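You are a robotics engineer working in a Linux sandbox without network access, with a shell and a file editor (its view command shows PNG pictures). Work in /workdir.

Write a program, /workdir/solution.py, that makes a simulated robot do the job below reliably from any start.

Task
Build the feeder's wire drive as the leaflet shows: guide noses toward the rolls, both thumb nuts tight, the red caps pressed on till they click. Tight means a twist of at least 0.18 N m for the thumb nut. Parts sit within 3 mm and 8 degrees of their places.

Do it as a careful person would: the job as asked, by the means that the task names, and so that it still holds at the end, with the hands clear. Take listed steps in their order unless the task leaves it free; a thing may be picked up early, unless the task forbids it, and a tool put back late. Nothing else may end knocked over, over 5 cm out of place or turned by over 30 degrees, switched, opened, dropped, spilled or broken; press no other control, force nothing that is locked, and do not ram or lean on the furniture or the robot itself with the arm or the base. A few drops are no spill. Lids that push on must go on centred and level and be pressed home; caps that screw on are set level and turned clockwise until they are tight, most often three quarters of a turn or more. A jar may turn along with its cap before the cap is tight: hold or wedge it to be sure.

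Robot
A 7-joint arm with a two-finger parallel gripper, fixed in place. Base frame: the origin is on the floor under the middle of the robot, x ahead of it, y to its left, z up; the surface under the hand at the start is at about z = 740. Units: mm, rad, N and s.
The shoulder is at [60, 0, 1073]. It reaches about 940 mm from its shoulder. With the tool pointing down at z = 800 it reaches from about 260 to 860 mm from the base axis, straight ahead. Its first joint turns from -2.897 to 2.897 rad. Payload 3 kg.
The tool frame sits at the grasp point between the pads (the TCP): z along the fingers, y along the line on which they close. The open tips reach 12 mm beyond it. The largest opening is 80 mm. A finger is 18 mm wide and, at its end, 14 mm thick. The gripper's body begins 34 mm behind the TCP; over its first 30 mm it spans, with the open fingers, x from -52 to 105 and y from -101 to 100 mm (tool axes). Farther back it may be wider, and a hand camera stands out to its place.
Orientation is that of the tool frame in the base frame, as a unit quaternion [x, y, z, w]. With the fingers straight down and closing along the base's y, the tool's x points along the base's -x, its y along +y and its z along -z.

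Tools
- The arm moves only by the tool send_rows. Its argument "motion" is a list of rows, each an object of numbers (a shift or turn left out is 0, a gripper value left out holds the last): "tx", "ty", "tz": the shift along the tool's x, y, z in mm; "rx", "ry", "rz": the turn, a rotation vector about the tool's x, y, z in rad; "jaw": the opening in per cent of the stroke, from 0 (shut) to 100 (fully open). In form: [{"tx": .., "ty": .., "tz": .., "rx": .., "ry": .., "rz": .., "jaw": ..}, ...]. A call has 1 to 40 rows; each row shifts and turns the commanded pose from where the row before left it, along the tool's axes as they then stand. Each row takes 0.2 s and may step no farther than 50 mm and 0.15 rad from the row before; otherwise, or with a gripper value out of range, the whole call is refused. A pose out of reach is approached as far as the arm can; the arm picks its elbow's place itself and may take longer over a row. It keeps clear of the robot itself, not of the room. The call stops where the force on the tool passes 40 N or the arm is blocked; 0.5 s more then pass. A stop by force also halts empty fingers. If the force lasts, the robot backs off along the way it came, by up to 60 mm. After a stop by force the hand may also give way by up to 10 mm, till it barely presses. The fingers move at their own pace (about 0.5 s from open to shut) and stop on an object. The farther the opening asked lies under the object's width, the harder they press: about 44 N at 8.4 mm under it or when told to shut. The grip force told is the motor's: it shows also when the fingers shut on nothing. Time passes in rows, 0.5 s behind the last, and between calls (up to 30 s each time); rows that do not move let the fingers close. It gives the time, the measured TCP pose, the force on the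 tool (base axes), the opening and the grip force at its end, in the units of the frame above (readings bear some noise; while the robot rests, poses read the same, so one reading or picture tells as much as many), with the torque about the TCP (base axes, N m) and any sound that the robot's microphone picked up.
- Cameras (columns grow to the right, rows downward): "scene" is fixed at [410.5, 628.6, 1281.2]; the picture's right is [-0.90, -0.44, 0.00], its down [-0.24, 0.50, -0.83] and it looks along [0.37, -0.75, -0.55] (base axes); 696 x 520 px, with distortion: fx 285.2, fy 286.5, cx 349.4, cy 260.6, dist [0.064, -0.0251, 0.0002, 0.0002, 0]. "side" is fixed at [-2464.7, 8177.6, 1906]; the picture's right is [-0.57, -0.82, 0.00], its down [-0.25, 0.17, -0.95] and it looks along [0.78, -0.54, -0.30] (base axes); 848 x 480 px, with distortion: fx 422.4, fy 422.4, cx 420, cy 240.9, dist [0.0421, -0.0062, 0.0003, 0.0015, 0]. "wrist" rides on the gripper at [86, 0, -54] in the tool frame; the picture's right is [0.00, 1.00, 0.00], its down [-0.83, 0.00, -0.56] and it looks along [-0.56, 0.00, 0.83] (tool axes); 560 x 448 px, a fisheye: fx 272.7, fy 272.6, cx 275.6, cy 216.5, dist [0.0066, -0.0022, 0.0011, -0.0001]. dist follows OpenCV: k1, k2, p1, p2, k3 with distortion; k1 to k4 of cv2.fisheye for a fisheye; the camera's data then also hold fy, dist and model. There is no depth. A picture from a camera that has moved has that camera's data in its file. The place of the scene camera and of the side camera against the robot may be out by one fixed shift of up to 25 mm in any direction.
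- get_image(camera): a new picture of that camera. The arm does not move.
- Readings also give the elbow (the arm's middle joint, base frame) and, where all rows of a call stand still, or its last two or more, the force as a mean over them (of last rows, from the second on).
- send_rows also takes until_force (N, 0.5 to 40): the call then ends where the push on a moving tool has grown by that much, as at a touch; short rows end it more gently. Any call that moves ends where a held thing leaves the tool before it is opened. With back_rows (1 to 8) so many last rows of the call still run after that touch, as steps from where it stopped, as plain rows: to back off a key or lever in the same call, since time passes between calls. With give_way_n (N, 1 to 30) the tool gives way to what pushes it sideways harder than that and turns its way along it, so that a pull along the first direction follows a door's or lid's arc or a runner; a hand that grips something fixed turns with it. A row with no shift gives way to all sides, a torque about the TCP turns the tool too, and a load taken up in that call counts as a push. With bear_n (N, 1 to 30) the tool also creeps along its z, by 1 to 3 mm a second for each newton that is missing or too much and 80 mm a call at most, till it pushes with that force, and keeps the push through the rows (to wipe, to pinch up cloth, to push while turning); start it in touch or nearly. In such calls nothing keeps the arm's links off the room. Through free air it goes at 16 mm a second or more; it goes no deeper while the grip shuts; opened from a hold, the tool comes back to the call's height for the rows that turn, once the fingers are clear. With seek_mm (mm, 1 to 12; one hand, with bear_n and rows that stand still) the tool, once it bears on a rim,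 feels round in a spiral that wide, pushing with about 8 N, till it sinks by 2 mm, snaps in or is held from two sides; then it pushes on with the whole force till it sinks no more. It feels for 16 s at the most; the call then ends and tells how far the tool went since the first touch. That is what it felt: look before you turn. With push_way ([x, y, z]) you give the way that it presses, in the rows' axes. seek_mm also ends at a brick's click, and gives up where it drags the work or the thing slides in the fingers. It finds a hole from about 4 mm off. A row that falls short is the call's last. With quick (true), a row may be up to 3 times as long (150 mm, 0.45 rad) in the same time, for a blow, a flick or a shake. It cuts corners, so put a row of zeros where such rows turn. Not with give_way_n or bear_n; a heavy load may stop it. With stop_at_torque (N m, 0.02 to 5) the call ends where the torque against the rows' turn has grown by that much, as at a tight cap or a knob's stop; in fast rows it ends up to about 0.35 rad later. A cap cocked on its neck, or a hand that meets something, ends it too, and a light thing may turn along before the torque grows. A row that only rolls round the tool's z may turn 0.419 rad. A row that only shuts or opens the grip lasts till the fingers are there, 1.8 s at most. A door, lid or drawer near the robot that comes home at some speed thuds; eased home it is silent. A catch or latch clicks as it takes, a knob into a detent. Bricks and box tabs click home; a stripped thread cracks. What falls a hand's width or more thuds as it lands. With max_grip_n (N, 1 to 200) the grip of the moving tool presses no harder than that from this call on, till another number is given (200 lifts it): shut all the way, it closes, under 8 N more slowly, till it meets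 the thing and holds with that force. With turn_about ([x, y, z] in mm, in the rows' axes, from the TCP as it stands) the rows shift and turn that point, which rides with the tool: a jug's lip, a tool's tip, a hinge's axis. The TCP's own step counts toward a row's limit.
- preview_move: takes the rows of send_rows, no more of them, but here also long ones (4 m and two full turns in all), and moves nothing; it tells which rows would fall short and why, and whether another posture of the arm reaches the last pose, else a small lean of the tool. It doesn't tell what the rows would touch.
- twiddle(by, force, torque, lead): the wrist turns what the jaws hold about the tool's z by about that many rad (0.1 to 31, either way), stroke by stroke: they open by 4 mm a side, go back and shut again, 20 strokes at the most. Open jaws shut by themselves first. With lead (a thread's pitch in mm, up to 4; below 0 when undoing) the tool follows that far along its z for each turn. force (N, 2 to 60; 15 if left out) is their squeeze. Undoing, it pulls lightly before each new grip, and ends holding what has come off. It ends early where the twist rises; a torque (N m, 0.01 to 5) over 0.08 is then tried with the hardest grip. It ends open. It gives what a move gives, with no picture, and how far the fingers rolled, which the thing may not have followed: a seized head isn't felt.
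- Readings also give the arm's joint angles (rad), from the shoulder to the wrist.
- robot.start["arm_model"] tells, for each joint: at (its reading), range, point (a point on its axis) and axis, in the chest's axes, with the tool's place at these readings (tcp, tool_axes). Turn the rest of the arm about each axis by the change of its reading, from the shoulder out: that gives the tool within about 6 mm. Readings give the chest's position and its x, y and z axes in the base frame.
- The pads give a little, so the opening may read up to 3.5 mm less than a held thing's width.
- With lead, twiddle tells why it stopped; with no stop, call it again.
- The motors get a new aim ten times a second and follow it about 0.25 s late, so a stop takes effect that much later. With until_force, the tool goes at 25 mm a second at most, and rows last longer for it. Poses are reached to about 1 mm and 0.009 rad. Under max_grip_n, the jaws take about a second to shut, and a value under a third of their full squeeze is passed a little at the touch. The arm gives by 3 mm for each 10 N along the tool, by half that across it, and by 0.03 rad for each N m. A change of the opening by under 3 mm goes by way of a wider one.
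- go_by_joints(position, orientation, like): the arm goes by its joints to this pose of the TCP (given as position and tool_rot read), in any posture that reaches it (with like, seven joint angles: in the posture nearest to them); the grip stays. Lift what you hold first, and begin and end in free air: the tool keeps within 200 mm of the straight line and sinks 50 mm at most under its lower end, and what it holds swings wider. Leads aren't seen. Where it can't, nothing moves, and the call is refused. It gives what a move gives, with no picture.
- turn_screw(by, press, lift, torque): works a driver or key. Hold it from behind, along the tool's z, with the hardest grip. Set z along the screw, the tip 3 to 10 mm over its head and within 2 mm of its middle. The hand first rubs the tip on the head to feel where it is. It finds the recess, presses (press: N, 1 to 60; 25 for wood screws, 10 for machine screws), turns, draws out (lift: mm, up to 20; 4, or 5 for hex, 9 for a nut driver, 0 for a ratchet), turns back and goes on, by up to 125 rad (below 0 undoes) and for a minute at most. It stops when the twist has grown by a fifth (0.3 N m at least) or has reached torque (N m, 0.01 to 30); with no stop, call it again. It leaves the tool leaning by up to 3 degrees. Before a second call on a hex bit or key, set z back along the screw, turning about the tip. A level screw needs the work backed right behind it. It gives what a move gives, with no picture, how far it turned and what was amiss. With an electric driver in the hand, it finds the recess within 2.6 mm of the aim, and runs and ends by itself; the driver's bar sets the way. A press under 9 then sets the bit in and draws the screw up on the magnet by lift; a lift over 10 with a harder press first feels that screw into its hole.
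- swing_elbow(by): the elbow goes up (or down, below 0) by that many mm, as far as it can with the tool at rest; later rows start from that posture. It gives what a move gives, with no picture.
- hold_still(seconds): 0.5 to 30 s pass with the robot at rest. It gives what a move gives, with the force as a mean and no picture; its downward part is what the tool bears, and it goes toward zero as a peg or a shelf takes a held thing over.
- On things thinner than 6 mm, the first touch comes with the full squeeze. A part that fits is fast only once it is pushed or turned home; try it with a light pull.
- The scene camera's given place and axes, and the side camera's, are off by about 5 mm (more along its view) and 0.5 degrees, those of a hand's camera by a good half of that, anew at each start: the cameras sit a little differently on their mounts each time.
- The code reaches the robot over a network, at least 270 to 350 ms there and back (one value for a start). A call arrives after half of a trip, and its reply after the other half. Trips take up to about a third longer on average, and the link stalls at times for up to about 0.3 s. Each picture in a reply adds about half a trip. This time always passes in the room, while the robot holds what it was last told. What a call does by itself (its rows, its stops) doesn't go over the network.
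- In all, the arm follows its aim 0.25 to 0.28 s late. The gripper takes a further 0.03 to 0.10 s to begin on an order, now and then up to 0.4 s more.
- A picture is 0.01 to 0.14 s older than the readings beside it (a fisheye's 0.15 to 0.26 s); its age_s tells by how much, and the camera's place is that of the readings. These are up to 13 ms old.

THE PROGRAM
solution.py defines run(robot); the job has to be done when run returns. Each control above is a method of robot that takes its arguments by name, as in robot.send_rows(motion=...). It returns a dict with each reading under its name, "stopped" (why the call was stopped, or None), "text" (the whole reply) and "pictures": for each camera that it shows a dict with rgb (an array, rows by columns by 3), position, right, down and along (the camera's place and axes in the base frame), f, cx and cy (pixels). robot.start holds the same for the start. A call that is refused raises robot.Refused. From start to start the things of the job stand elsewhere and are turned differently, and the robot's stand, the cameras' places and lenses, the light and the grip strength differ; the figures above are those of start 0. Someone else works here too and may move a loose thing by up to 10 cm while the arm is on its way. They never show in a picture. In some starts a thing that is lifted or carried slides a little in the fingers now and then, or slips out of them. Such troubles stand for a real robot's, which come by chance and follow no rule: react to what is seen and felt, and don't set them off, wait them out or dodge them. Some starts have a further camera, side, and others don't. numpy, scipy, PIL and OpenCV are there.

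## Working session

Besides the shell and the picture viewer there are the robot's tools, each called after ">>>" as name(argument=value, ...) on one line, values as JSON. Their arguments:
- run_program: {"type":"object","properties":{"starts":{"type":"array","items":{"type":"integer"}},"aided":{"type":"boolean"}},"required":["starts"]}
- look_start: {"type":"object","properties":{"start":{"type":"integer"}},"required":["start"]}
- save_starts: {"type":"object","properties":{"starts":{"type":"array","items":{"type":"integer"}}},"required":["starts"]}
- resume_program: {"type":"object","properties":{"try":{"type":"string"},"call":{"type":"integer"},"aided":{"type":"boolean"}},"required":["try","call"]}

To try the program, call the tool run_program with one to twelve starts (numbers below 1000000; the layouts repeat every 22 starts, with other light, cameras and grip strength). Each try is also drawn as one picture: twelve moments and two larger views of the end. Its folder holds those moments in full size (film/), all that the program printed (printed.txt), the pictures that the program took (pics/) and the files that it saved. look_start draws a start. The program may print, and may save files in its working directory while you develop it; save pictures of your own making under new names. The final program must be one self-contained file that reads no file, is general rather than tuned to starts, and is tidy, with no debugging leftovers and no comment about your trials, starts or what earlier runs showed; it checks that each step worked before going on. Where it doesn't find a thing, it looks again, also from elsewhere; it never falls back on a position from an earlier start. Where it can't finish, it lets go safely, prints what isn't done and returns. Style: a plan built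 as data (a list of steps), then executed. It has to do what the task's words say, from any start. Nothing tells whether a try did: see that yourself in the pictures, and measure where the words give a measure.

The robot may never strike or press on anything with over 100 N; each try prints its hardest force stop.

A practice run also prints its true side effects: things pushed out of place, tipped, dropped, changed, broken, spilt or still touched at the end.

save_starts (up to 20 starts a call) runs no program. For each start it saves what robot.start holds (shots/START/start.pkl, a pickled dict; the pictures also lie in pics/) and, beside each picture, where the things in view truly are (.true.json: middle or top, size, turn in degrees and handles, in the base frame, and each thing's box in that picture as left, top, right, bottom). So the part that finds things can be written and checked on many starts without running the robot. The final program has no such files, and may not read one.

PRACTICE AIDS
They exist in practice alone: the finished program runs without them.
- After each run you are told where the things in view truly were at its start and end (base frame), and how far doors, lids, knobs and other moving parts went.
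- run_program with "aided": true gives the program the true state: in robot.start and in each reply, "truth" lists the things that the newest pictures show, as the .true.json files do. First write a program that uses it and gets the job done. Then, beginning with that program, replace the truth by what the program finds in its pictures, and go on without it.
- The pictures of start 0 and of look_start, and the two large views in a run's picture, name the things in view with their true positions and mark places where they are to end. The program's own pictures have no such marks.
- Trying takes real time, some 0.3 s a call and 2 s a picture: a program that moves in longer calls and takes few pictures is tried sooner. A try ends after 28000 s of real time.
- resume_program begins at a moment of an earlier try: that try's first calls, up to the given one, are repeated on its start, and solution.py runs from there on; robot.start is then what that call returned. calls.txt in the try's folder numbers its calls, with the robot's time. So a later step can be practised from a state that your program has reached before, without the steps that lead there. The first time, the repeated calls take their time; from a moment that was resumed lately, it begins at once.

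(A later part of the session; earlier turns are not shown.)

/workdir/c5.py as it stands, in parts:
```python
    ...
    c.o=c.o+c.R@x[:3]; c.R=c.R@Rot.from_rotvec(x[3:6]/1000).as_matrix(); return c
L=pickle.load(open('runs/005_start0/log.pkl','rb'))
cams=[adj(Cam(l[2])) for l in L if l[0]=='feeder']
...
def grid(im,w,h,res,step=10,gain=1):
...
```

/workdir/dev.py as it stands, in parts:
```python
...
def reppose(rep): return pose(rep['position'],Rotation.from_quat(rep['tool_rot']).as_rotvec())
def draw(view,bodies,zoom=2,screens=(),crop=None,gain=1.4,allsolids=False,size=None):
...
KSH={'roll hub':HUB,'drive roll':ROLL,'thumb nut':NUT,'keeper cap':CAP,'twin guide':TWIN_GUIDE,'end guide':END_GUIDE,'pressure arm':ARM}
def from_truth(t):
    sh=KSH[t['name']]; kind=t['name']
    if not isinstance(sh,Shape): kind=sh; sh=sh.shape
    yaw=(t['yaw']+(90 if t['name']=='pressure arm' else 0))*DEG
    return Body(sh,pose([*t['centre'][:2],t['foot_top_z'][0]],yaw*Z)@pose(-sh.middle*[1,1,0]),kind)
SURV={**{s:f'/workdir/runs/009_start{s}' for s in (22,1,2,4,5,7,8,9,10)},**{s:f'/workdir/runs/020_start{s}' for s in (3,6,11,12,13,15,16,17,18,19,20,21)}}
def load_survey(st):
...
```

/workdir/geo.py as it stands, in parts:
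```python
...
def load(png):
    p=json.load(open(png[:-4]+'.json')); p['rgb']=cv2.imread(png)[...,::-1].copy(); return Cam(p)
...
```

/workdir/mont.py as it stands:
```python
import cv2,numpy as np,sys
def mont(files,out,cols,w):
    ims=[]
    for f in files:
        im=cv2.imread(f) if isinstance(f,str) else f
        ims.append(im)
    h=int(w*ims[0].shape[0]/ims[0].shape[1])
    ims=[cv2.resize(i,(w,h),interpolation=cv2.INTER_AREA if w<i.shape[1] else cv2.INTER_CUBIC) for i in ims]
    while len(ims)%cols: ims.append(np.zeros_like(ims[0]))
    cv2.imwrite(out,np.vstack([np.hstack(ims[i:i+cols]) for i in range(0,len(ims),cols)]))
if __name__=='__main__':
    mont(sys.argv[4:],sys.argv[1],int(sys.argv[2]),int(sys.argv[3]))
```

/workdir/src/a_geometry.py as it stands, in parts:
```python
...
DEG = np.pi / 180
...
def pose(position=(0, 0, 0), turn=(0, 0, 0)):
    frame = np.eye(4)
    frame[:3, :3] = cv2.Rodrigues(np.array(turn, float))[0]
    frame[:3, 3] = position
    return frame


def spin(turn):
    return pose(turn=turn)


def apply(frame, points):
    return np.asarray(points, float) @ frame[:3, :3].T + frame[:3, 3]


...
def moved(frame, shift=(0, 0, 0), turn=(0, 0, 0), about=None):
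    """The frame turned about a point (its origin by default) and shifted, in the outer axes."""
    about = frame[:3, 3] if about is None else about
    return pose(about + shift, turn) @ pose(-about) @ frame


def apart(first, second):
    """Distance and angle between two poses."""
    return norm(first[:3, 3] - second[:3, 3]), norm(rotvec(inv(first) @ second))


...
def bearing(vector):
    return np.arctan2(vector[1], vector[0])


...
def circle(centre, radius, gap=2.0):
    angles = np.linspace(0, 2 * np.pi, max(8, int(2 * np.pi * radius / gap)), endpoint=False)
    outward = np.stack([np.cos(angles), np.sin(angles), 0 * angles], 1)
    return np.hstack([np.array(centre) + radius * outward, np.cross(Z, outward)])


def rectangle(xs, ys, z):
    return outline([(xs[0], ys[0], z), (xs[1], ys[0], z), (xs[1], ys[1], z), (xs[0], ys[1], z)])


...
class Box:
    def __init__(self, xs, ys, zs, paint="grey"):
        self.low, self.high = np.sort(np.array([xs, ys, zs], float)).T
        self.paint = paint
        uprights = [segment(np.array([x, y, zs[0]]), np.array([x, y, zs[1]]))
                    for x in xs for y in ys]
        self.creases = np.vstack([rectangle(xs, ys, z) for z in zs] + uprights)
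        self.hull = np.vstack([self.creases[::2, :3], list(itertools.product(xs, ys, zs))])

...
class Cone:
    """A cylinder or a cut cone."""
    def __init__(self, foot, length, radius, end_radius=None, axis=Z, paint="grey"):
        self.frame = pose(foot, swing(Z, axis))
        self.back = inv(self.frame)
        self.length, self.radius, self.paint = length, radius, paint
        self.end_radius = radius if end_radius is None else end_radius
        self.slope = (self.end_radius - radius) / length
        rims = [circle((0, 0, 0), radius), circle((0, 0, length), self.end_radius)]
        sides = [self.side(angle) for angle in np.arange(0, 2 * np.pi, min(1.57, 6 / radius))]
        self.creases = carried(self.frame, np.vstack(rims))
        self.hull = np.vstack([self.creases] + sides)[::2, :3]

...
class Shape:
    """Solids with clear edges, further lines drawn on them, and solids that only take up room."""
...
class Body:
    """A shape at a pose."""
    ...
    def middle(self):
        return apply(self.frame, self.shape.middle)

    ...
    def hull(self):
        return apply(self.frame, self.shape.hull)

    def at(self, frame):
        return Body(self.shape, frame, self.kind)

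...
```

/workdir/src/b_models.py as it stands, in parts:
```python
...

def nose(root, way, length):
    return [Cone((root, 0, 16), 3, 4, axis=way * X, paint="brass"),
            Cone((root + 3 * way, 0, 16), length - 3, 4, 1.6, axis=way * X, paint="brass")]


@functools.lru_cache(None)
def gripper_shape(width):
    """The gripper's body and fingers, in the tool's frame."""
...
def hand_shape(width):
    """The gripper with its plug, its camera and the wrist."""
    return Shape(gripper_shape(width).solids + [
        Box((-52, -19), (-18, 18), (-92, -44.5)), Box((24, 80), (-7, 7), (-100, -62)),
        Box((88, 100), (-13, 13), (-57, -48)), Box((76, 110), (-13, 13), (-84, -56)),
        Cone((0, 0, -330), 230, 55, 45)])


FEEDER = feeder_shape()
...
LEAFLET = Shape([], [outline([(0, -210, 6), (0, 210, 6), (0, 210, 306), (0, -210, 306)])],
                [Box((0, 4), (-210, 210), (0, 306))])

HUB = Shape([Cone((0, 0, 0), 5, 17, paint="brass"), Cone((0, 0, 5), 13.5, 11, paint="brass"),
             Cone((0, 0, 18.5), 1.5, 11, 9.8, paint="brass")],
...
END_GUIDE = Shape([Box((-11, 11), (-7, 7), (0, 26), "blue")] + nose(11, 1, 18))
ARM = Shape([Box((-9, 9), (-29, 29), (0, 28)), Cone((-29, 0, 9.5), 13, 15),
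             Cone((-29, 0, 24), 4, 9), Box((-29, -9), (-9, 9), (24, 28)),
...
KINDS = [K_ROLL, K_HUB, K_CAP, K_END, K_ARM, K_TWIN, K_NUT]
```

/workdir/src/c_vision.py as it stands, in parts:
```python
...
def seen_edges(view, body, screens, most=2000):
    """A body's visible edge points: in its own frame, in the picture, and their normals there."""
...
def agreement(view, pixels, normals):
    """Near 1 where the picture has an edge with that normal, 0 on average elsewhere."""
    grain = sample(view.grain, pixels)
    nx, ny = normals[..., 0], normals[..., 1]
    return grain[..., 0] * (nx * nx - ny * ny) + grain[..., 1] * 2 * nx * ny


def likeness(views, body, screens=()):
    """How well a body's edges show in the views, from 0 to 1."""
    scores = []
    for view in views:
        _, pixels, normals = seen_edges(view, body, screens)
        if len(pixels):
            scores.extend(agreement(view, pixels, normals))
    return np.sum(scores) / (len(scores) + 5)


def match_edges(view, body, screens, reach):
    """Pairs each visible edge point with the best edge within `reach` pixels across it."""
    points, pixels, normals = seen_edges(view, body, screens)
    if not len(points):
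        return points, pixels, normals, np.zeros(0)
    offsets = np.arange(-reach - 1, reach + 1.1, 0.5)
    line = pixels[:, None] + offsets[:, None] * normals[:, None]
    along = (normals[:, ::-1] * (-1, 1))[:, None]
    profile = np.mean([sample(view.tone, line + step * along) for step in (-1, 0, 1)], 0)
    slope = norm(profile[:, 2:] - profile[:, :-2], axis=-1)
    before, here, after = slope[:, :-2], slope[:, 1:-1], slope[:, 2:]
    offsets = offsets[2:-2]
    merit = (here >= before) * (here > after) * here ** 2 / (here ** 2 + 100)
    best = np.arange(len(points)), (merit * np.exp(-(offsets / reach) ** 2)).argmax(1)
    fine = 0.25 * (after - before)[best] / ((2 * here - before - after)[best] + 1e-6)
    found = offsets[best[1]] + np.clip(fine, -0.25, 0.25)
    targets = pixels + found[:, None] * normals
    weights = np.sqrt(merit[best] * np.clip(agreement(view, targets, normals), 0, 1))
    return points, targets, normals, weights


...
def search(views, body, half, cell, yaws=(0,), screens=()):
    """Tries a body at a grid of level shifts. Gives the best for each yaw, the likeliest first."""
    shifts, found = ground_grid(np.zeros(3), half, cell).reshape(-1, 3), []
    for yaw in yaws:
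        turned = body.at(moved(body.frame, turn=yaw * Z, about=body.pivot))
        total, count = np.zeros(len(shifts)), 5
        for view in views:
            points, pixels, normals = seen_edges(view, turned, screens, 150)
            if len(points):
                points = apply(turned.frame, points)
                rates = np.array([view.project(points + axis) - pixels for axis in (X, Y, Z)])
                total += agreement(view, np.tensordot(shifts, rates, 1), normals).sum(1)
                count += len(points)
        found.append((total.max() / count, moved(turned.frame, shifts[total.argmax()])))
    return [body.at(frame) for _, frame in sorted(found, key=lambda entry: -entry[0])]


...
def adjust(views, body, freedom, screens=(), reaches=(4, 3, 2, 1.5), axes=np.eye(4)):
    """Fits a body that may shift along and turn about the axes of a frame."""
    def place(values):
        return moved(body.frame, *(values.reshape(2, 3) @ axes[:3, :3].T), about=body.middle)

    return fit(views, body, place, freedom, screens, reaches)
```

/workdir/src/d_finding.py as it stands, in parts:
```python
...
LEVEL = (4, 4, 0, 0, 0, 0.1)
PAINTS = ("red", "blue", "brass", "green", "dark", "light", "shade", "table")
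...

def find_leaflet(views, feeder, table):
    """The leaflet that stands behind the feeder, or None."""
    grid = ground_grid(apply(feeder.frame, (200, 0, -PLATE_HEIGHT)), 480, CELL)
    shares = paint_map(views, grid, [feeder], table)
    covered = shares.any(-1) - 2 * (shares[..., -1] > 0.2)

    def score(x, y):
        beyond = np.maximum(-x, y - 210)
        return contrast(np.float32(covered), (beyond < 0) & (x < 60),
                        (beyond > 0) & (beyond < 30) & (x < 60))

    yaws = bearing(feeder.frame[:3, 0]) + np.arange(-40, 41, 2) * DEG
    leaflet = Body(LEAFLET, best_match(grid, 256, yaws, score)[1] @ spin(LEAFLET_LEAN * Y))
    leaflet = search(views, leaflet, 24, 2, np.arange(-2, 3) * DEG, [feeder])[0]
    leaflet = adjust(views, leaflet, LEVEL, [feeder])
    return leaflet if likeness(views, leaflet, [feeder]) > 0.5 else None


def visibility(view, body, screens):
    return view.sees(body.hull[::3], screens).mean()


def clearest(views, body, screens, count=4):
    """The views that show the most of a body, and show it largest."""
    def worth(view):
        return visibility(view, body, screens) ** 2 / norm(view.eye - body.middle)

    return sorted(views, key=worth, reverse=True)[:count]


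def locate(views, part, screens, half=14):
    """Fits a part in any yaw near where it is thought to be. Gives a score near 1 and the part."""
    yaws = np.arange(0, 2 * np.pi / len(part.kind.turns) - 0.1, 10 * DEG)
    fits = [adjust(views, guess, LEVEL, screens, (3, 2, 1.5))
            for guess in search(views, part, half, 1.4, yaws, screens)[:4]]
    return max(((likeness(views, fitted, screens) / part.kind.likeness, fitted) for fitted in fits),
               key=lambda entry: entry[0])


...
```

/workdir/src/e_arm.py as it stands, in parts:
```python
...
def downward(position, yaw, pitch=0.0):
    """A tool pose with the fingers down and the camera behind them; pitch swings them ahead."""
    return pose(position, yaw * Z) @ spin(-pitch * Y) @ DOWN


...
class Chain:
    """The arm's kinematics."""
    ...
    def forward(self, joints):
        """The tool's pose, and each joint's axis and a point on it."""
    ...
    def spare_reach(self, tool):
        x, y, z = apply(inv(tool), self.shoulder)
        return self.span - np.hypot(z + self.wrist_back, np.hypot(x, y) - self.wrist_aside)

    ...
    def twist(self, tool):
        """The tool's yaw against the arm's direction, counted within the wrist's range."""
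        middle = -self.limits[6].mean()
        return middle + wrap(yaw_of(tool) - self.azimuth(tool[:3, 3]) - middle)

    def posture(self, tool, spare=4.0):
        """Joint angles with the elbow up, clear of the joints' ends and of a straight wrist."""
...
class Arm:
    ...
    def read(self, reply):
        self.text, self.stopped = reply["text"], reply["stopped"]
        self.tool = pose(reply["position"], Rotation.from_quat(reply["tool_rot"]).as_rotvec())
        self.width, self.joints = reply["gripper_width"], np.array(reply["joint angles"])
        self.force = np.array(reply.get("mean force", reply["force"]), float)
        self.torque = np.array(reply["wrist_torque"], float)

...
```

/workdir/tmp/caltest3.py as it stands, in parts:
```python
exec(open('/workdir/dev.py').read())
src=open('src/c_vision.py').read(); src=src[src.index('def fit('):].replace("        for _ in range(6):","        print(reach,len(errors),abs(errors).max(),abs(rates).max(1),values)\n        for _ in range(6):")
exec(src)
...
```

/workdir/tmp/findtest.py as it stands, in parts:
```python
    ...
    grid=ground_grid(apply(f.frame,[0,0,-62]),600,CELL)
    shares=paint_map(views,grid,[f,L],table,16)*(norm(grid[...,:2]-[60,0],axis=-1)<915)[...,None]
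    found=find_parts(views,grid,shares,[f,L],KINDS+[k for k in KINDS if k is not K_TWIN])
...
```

```bash
cd /workdir && python3 - <<'E'
s=open('src/c_vision.py').read()
s=s.replace("                total += agreement(view, np.tensordot(shifts, rates, 1), normals).sum(1)\n","                total += agreement(view, pixels + np.tensordot(shifts, rates, 1), normals).sum(1)\n")
open('src/c_vision.py','w').write(s)
s=open('src/d_finding.py').read()
s=s.replace("(shares[..., -1] > 0.2)","(shares[..., PAINTS.index(\"shade\"):].sum(-1) > 0.2)")
open('src/d_finding.py','w').write(s)
E
(OMP_NUM_THREADS=1 python3 -u tmp/findtest.py 1 2 3 4 5 6 7 8 9 10 11 > tmp/o1.txt 2>&1 &  OMP_NUM_THREADS=1 python3 -u tmp/findtest.py 12 13 15 16 17 18 19 20 21 22 > tmp/o2.txt 2>&1; wait); cat tmp/o1.txt tmp/o2.txt
```

```text
1 10s [('guide', [0.59, 0.25])] 
2 9s [('guide', [0.85, 0.84, 0.51])] 
3 10s [('l hub', [0.81])] [('roll hub', array([775.,  47., 750.]))]
4 8s [('b nut', [0.69, 0.68, 0.18])] [('end guide', array([721., 109., 753.]))]
5 8s [('guide', [0.81, 0.25])] 
6 10s [(' roll', [0.53]), ('l hub', []), ('guide', [0.66, 0.28])] [('roll hub', array([565., 310., 750.])), ('roll hub', array([457., 325., 750.])), ('drive roll', array([783., 160., 747.]))]
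7 8s [('e arm', [0.81, 0.76, 0.32])] [('end guide', array([ 575., -264.,  753.]))]
8 8s [] 
9 8s [('guide', [0.91, 0.39])] 
10 8s [('l hub', [0.69])] [('roll hub', array([436., 299., 750.]))]
11 9s [(' roll', [0.54, 0.45, 0.18]), ('guide', [0.84, 0.22, 0.19])] 
12 9s [('e arm', [0.78, 0.69, 0.35]), ('guide', [0.87, 0.44]), ('b nut', [0.74, 0.72, 0.22])] 
13 10s [('guide', [0.62, 0.44, 0.27])] 
15 8s [] 
16 10s [(' roll', [0.61]), ('l hub', [])] [('roll hub', array([610.,  15., 750.])), ('end guide', array([872.,   8., 753.])), ('roll hub', array([518., 165., 750.])), ('drive roll', array([665., 345., 747.])), ('thumb nut', array([909., 215., 752.]))]
17 9s [('guide', [0.7, 0.44, 0.26])] 
18 9s [('guide', [0.81, 0.41, 0.25])] 
19 10s [('guide', [0.79, 0.21])] 
20 8s [('e arm', [0.75, 0.68, 0.31]), ('guide', [0.69, 0.49])] 
21 10s [] 
22 7s [('l hub', [0.83]), ('guide', [0.73, 0.37])] [('roll hub', array([653., 278., 750.]))]
```

```bash
cd /workdir && cat > tmp/t.py <<'E'
exec(open('/workdir/dev.py').read())
ims=[]
for st,xy in ((4,(721,109)),(7,(575,-264)),(16,(872,8)),(16,(909,215))):
    views,f,truth,eye,start=load_survey(st); L=Body(LEAFLET,pickle.load(open(f'tmp/world_{st}.pkl','rb'))[1])
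    p=min([from_truth(t) for t in truth if t['name'] in KSH],key=lambda p:norm(p.middle[:2]-xy)); p.frame[2,3]=f.frame[2,3]-62
    near=clearest(views,p,[f,L])
    a=adjust(near,p,LEVEL,[f,L]); b=adjust(near,p.at(p.frame@spin(np.pi*Z)),LEVEL,[f,L])
    print(st,np.array([likeness([v],a,[f,L]) for v in near]),np.array([likeness([v],b,[f,L]) for v in near]),a.middle-p.middle)
    ims+=[draw(v,bs,screens=[f,L],crop=(p.middle,35),size=190) for v in near for bs in ([],[a])]
mont(ims,'tmp/v.png',8,190)
E
python3 tmp/t.py
```

```text
4 [0.39 0.25 0.48 0.59] [0.45 0.29 0.51 0.45] [-0.67  0.    0.  ]
7 [0.36 0.56 0.5  0.44] [0.39 0.58 0.53 0.45] [ 1.2  -0.19  0.  ]
16 [0.49 0.46 0.69 0.67] [0.56 0.47 0.7  0.65] [-0.68 -0.46  0.  ]
16 [0.81 0.74 0.78 0.71] [0.81 0.74 0.78 0.71] [-1.89 -2.36  0.  ]
```

View /workdir/tmp/v.png

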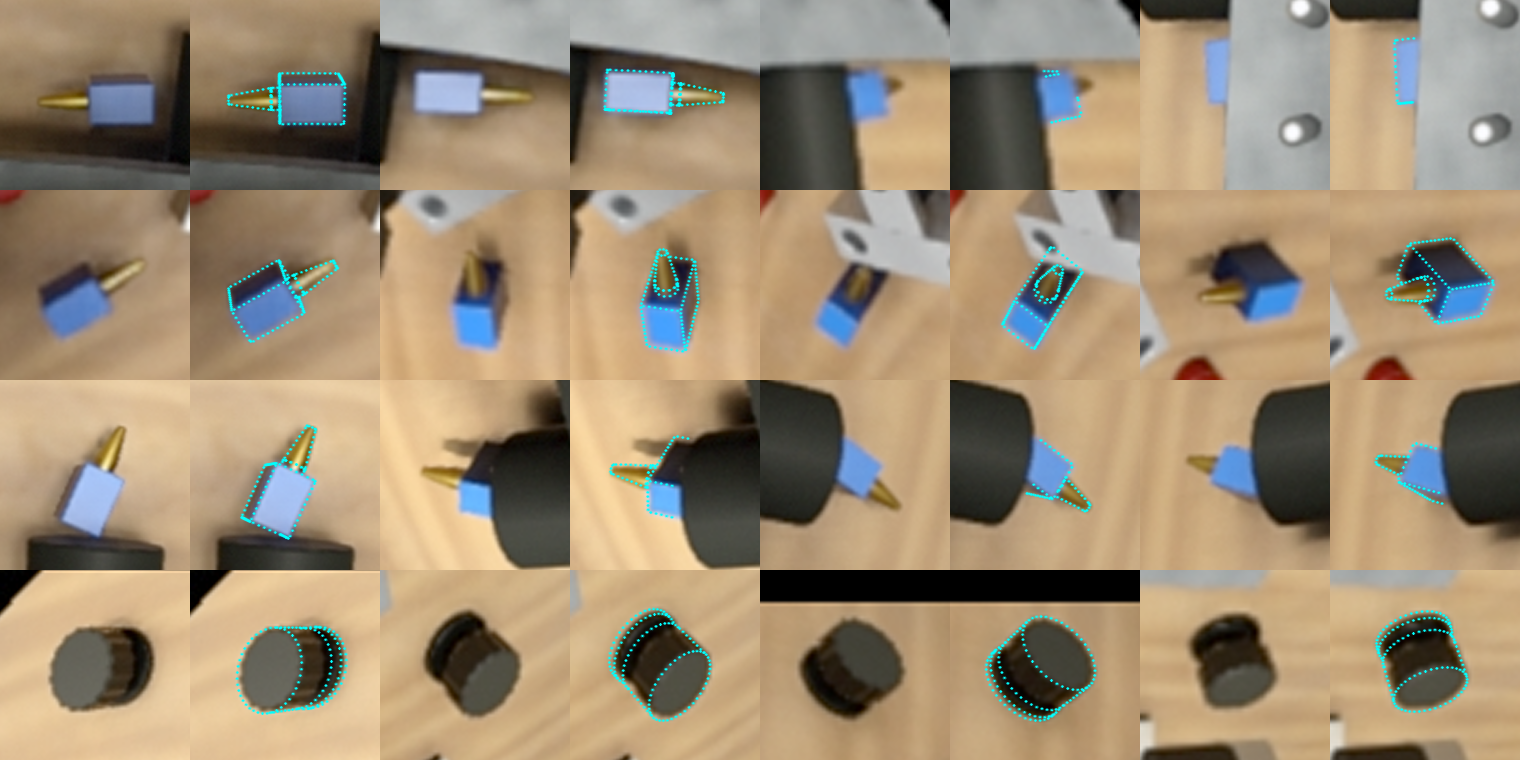

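```bash
cd /workdir && cat > tmp/dimfit.py <<'E'
exec(open('/workdir/dev.py').read())
def ns(root,way,l,r,e,z): return [Cone((root,0,z),l,r,e,axis=way*X)]
M={'end guide':(lambda a,b,h,l,r,e,z:Shape([Box((-a,a),(-b,b),(0,h))]+ns(a,1,l,r,e,z)),[11,7,26,18,3.6,1.3,16.5]),
 'twin guide':(lambda a,h,l,r,e,z:Shape([Box((-a,a),(-a,a),(0,h))]+ns(a,1,l,r,e,z)+ns(-a,-1,l,r,e,z)),[7,26,14,3.6,1.3,16.5]),
 'roll hub':(lambda R,t,r,h,s:Shape([Cone((0,0,0),t,R),Cone((0,0,t),h-t,r)],[rectangle((-s,s),(-s,s),h)]),[17,6,11,20,5.3]),
 'thumb nut':(lambda R,t,r,z,h:Shape([Cone((0,0,0),t,R),Cone((0,0,z),h-z,r)]),[14,3,13.6,8,24]),
 'keeper cap':(lambda r,z,e,h:Shape([Cone((0,0,0),z,r),Cone((0,0,z),h-z,r,e)]),[8.8,16,7,18]),
 'drive roll':(lambda R,h,a,b,c:Shape([Cone((0,0,0),h,R)],[circle((0,0,h),r) for r in (a,b,c)]),[20,14,11.5,14.9,18])}
data={k:[] for k in M}
for st in (3,6,11,12,16,19,21):
    views,f,truth,eye,start=load_survey(st)
    for p in [from_truth(t) for t in truth if t['name'] in M]:
        p.frame[2,3]=f.frame[2,3]-62
        near=[v for v in views if norm(v.eye-p.middle)<330 and visibility(v,p,[f])>.95]
        if len(near)>2: data[p.kind].append((near,p.frame))
for k,(mk,x) in M.items():
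    x=np.array(x,float); D=data[k][:7]
    for rnd in range(2):
        D=[(n,adjust(n,Body(mk(*x),F),[2,2,1,0,0,.05]).frame) for n,F in D]
        def sc(x):
            sh=mk(*x); s=[]
            for n,F in D:
                for v in n:
                    t=v.tool; v.tool=None; s.append(likeness([v],Body(sh,F))); v.tool=t
            return np.mean(s)
        for i in range(len(x)):
            ds=np.array([-.8,-.4,0,.4,.8]); s=[sc(x+d*np.eye(len(x))[i]) for d in ds]; c=np.polyfit(ds,s,2); x[i]+=np.clip(-c[1]/2/min(c[0],-1e-4),-.8,.8)
    print(k,len(D),x,round(sc(x),2),flush=True)
E
timeout 550 python3 tmp/dimfit.py
```

```text
end guide 7 [10.84  6.71 24.81 18.1   5.09  1.77 17.05] 0.62
twin guide 2 [ 6.91 25.49 14.37  4.86  1.59 16.75] 0.49
roll hub 6 [16.98  5.44 10.46 19.62  5.18] 0.7
thumb nut 5 [13.48  2.61 13.64  6.4  25.6 ] 0.81
keeper cap 5 [ 8.65 15.95  7.44 16.4 ] 0.76
drive roll 5 [19.63 13.98 11.57 14.59 18.63] 0.82
```

```bash
cd /workdir && python3 - <<'E'
s=open('src/b_models.py').read()
i=s.index('def nose('); j=s.index('@functools.lru_cache(None)\ndef gripper_shape')
s=s[:i]+'''def nose(root, length):
    return Cone((root, 0, 17), length, 4.2, 1.5, axis=np.sign(root) * X)


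'''+s[j:]
i=s.index('HUB = Shape('); j=s.index('ARM = Shape(')
s=s[:i]+'''HUB = Shape([Cone((0, 0, 0), 5.7, 17), Cone((0, 0, 5.7), 14.1, 10.7)],
            [rectangle((-5.3, 5.3), (-5.3, 5.3), 19.8)])
ROLL = Shape([Cone((0, 0, 0), 14, 19.8)], [circle((0, 0, 14), r) for r in (11.5, 14.8, 18.2)])
NUT = Shape([Cone((0, 0, 0), 3, 13.7), Cone((0, 0, 7.5), 16.7, 13.7)], bulk=[Cone((0, 0, 3), 5, 9)])
CAP = Shape([Cone((0, 0, 0), 16, 8.8), Cone((0, 0, 16), 1.6, 8.8, 7.2)])
TWIN_GUIDE = Shape([Box((-7, 7), (-7, 7), (0, 26)), nose(7, 14), nose(-7, 14)])
END_GUIDE = Shape([Box((-11, 11), (-7, 7), (0, 26)), nose(11, 18)])
'''+s[j:]
open('src/b_models.py','w').write(s)
s=open('src/a_geometry.py').read()
s=s.replace(', paint="grey"','').replace("        self.paint = paint\n","").replace("self.length, self.radius, self.paint = length, radius, paint","self.length, self.radius = length, radius")
open('src/a_geometry.py','w').write(s)
s=open('src/c_vision.py').read()
i=s.index('def likeness('); j=s.index('def match_edges')
s=s[:i]+'''def evidence(views, body, screens=()):
    """The agreement of each visible edge point in each view."""
    scores = []
    for view in views:
        _, pixels, normals = seen_edges(view, body, screens)
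        if len(pixels):
            scores.extend(agreement(view, pixels, normals))
    return scores


def likeness(views, body, screens=()):
    """How well a body's edges show in the views, from 0 to 1."""
    scores = evidence(views, body, screens)
    return sum(scores) / (len(scores) + 5)


'''+s[j:]
open('src/c_vision.py','w').write(s)
s=open('src/d_finding.py').read()
s=s.replace('''    return max(((likeness(views, fitted, screens) / part.kind.likeness, fitted) for fitted in fits),
               key=lambda entry: entry[0])
''','''    best = max(fits, key=lambda fitted: sum(evidence(views, fitted, screens)))
    return likeness(views, best, screens) / part.kind.likeness, best
''').replace('''    fits = [adjust(views, guess, LEVEL, screens, (3, 2, 1.5))
            for guess in search(views, part, half, 1.4, yaws, screens)[:4]]
''','''    guesses = search(views, part, half, 1.4, yaws, screens)[:3]
    guesses.append(part.at(moved(guesses[0].frame, turn=np.pi * Z, about=guesses[0].pivot)))
    fits = [adjust(views, guess, LEVEL, screens, (3, 2, 1.5)) for guess in guesses]
''').replace('''def find_leaflet(''','''def table_top(shares):
    """Which cells of a map of the paints lie on the table."""
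    bare = cv2.erode(np.uint8(shares[..., -1] > 0.5), np.ones((3, 3)))
    _, labels, stats, _ = cv2.connectedComponentsWithStats(bare)
    bare = np.uint8(labels == 1 + stats[1:, cv2.CC_STAT_AREA].argmax())
    return cv2.fillConvexPoly(bare, cv2.convexHull(cv2.findNonZero(bare)), 1) > 0


def find_leaflet(''')
open('src/d_finding.py','w').write(s)
s=open('tmp/findtest.py').read()
s=s.replace("table,16)*(norm(grid[...,:2]-[60,0],axis=-1)<915)[...,None]","table,16); shares*=(table_top(shares)&(norm(grid[...,:2]-[60,0],axis=-1)<915))[...,None]").replace("d<3 ","d<4 ")
open('tmp/findtest.py','w').write(s)
E
(OMP_NUM_THREADS=1 python3 -u tmp/findtest.py 1 2 3 4 5 6 7 8 9 10 11 > tmp/o1.txt 2>&1 &  OMP_NUM_THREADS=1 python3 -u tmp/findtest.py 12 13 15 16 17 18 19 20 21 22 > tmp/o2.txt 2>&1; wait); cat tmp/o1.txt tmp/o2.txt | tr '\n' ';'
```

```text
1 7s [('guide', [0.86, 0.21])] ;2 6s [] ;3 7s [] ;4 6s [('guide', [0.69, 0.2]), ('b nut', [0.72, 0.7, 0.18])] ;5 6s [('guide', [0.91, 0.26, 0.22])] ;6 6s [('guide', [0.92, 0.34])] ;7 6s [] ;8 7s [('b nut', [0.63, 0.48, 0.37])] ;9 6s [('guide', [1.04, 0.26]), ('b nut', [0.76, 0.75, 0.31])] ;10 6s [] ;11 7s [(' roll', [0.54, 0.45, 0.18]), ('guide', [0.99, 0.18])] ;12 7s [('e arm', [0.78, 0.69, 0.35]), ('guide', [1.08, 0.49, 0.45]), ('b nut', [0.76, 0.73, 0.25])] ;13 8s [('guide', [0.75, 0.43, 0.27])] ;15 6s [] ;16 5s [] ;17 6s [('guide', [0.92, 0.41])] ;18 7s [('guide', [1.02, 0.53, 0.35, 0.33])] ;19 6s [('guide', [0.99, 0.27])] ;20 6s [('e arm', [0.75, 0.68, 0.31])] ;21 6s [] ;22 5s [] ;
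```

```bash
cd /workdir && cat > tmp/plantest.py <<'E'
exec(open('/workdir/dev.py').read())
import sys
KN={k.name:k for k in KINDS}
chain=Chain(pickle.load(open('shots/0/start.pkl','rb')))
def grasps(part):
    out=[]
    for grip in part.kind.grips:
        axis=part.frame[:3,:3]@grip.axis
        for (rank,point),side,pitch in itertools.product(enumerate(grip.points),(-1,1),range(-50,51,10)):
            tool=downward(apply(part.frame,point),bearing(axis)+side*np.pi/2,pitch*DEG)@pose(-6*Z)
            out.append((abs(pitch)/10+2.5*rank+.2*abs(chain.twist(tool)-.3),tool,grip.width,pitch,rank))
    return sorted(out,key=lambda e:e[0])
def gap(b,obs,e):
    for o in obs:
        g=b.gap(o,e)
        if g<e: return g
    return e
for st in [int(a) for a in sys.argv[1:]] or sorted(SURV):
    F,L,P=pickle.load(open(f'tmp/world_{st}.pkl','rb')); f=Body(FEEDER,F); L=Body(LEAFLET,L); parts=[Body(KN[k].shape,fr,KN[k]) for k,fr in P]; t0=time.time(); msg=[]
    for p in parts:
        obs=[f,L]+[o for o in parts if o is not p]; res=None
        for c,tool,w,pitch,rank in grasps(p):
            if chain.spare_reach(tool)<4: continue
            h=Body(hand_shape(w+10),tool)
            if h.hull[:,2].min()<741.5 or gap(h,obs,3.5)<3.5 or Body(hand_shape(w+2),tool).gap(p,1)<.3: continue
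            up=[moved(tool@pose(-b*Z),z*Z) for b,z in ((15,2),(30,2),(50,2),(50,40),(50,80))]
            if any(gap(h.at(t),obs,3.5)<3.5 for t in up) or chain.posture(tool) is None or chain.posture(up[2]) is None: continue
            if any(gap(p.at(t@inv(tool)@p.frame),obs,1)<1 for t in up): res=res or 'exit'; continue
            res=(pitch,rank,round(chain.twist(tool)/DEG)); break
        if not isinstance(res,tuple) or res[:2]!=(0,0):
            r=inv(F)@p.frame; msg.append(f"{p.kind.name[-5:]} ({r[0,3]:.0f},{r[1,3]:.0f},{bearing(r[:3,0])/DEG:.0f}) r{norm(p.frame[:2,3]-[60,0]):.0f} {res}")
    print(st,'%.0fs'%(time.time()-t0),'; '.join(msg),flush=True)
E
timeout 550 python3 tmp/plantest.py
```

```text
1 1s l hub (146,200,25) r824 (10, 0, 12);  roll (108,265,-112) r805 (10, 1, 19); guide (135,-232,-144) r824 (20, 0, 53);  roll (-90,13,97) r564 None
2 1s guide (113,-329,40) r819 (20, 0, 61);  roll (94,-84,-76) r749 None; guide (-111,-149,152) r554 None; guide (153,78,76) r816 None; r cap (151,-176,165) r816 (10, 0, 24); b nut (52,397,-24) r833 (20, 0, 19)
3 2s e arm (-144,-24,56) r493 None;  roll (125,221,120) r809 (10, 1, 10); guide (142,-37,-106) r779 None; guide (140,-339,-169) r829 (20, 0, 31); r cap (22,165,61) r693 (-10, 0, 43); r cap (156,-142,-98) r798 (10, 0, 14); l hub (78,-3,-156) r717 None
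4 1s e arm (-25,-203,141) r572 (-10, 0, -29);  roll (-174,81,-27) r450 (-10, 1, 24); r cap (146,49,58) r747 (-10, 0, 16); r cap (-174,-70,-175) r414 (-10, 0, 16); guide (76,-0,97) r670 None
5 1s  roll (-186,64,156) r406 (-10, 1, 12); guide (201,-236,-20) r823 (10, 0, -3); e arm (-86,-43,-77) r503 None;  roll (-105,53,128) r485 None; r cap (164,-321,-134) r816 (10, 0, 24)
6 2s guide (154,-117,43) r791 None;  roll (86,60,60) r740 None; guide (-39,-198,174) r606 None; e arm (140,-309,87) r804 (-20, 0, 102); guide (19,-211,8) r665 None; r cap (-96,-71,-25) r542 None
7 1s  roll (94,25,-97) r681 None; guide (115,-79,-65) r707 None; guide (190,-143,-90) r790 None; b nut (-223,184,-132) r407 (-10, 0, 21)
8 1s l hub (-101,-52,51) r571 (0, 1, -8); guide (156,-330,-106) r822 None; l hub (90,204,-94) r844 (20, 1, -2); e arm (-8,-208,-84) r646 None; r cap (114,-82,-83) r777 None
9 1s  roll (136,185,-132) r876 None; guide (-147,-109,78) r514 (10, 0, 69); e arm (158,-339,19) r826 (20, 0, 29); b nut (91,88,-177) r796 (0, 1, -18); b nut (158,60,-27) r851 (-20, 0, 166)
10 1s l hub (75,361,-64) r807 (10, 0, 21); guide (-270,-61,140) r319 (-10, 0, -47);  roll (150,199,118) r795 (10, 1, 21); r cap (105,-110,-11) r692 (-10, 0, -10)
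11 4s l hub (96,13,127) r683 None; guide (101,-411,-60) r801 (10, 0, -29); l hub (-85,8,-22) r502 None; guide (118,-109,-108) r713 None; e arm (-111,-117,-80) r490 (-50, 0, -66); b nut (-224,51,-80) r367 (-10, 0, 17); r cap (-205,-122,16) r401 (-10, 0, 19)
12 1s guide (-79,-17,-109) r515 None;  roll (-230,138,-171) r429 (-10, 1, 20); guide (34,-211,163) r630 (-30, 0, -7); guide (-90,-141,-80) r499 (20, 0, 105); b nut (138,-1,-20) r732 (-10, 0, 17)
13 1s l hub (184,366,110) r853 (20, 1, 10); e arm (-108,-47,-141) r481 None; guide (214,-176,82) r820 None; e arm (23,-183,46) r637 (30, 0, 63); guide (-214,-189,-79) r418 (-10, 0, -52); r cap (-214,-23,-154) r374 (-10, 0, 15)
15 2s l hub (86,251,-35) r863 (30, 1, 24);  roll (80,29,124) r767 None; guide (-150,-41,-76) r526 None; b nut (-23,297,-126) r798 (10, 0, 16); b nut (142,164,-103) r872 (-30, 0, 173); r cap (-79,13,-109) r611 None
16 1s  roll (120,81,-168) r818 None; guide (117,-38,-22) r804 None; b nut (162,165,-36) r876 (-40, 0, 160); r cap (142,-112,130) r831 (-20, 1, 164)
17 2s l hub (61,257,18) r819 (10, 0, 19);  roll (84,20,84) r756 None;  roll (-85,-4,128) r587 None; e arm (-226,-202,-15) r433 (-10, 0, -7)
18 3s l hub (-173,132,-81) r420 (-10, 0, 18); guide (115,112,-93) r708 (-30, 0, 94); l hub (-266,171,37) r322 (-10, 0, 12);  roll (-101,35,103) r513 None; e arm (88,-310,31) r846 None; guide (-101,-51,-67) r547 None; b nut (257,290,-118) r849 (30, 0, -34); r cap (20,-142,-116) r697 (0, 1, -57); r cap (72,53,178) r675 None
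19 2s l hub (-99,68,-94) r558 (0, 1, -10); guide (35,-166,-16) r711 None; r cap (-70,-47,72) r587 None
20 2s guide (86,100,34) r680 (20, 0, 205); l hub (-255,166,-39) r371 (-10, 0, 24); guide (-90,-12,169) r497 None; guide (29,-151,-168) r634 None; b nut (263,165,47) r866 None; r cap (115,-99,74) r709 (-10, 0, 7); r cap (121,-7,2) r708 None
21 1s l hub (-116,-72,35) r493 (0, 1, 13);  roll (-110,99,-111) r506 (0, 1, 177); e arm (111,18,-49) r716 None; r cap (-196,-189,127) r447 (-10, 0, 16)
22 1s  roll (-100,-0,-134) r537 None; guide (-95,-159,167) r565 None; l hub (27,151,-52) r681 (-10, 0, 55); guide (-289,-115,46) r367 (-10, 0, 64)
```

```bash
cd /workdir && python3 - <<'E'
exec(open('/workdir/dev.py').read())
c=Chain(pickle.load(open('shots/0/start.pkl','rb')))
print(c.limits.T, c.span,c.wrist_back,c.wrist_aside)
T,ax,pts=c.forward(np.zeros(7)); print(T,np.c_[ax,pts])
log=pickle.load(open('runs/005_start0/log.pkl','rb'))
print(np.array([apart(c.forward(np.array(r['joint angles']))[0],reppose(r))[0] for _,r,_,_ in log]))
E
```

```text
[[-2.86 -1.73 -2.86  0.1  -2.86 -0.58 -3.65]
 [ 2.86  1.73  2.86  3.04  2.86  3.12  2.08]] 719.3718392605386 206.99999999999977 88.01505553028987
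[[   1.     -0.      0.    -28.04]
 [   0.      1.     -0.      0.07]
 [  -0.      0.      1.   1980.02]
 [   0.      0.      0.      1.  ]] [[   0.      0.      1.     60.      0.1  1073.  ]
 [  -0.      1.      0.     60.      0.1  1073.  ]
 [  -0.     -0.      1.     59.95    0.12 1389.04]
 [  -0.      1.     -0.    142.48    0.14 1389.03]
 [  -0.      0.      1.     59.97    0.13 1773.02]
 [  -0.      1.      0.     59.97    0.13 1773.02]
 [   0.     -0.      1.    -28.04    0.07 1880.02]]
[0.35 0.64 0.29 1.37 0.64 0.44 0.57 1.41 0.3  0.75 1.19 1.13 0.59 0.64 0.62 0.57 0.42 0.38 0.63 0.92 1.08 0.74 1.94 0.12 1.09 0.79 0.32 0.48 0.19 0.47 0.58 0.41 0.74 0.65 1.1  0.45 1.31 1.28 0.35
 0.37 0.51 0.5  0.96 1.56 0.46 1.17 0.93 0.35 0.85 0.96 0.38 0.2  1.39 0.53 0.38 0.85 0.52 0.82 0.58 0.76 0.2  1.33 0.2  0.61 0.98 1.59 0.4  0.72 0.75 0.96 1.59]
```

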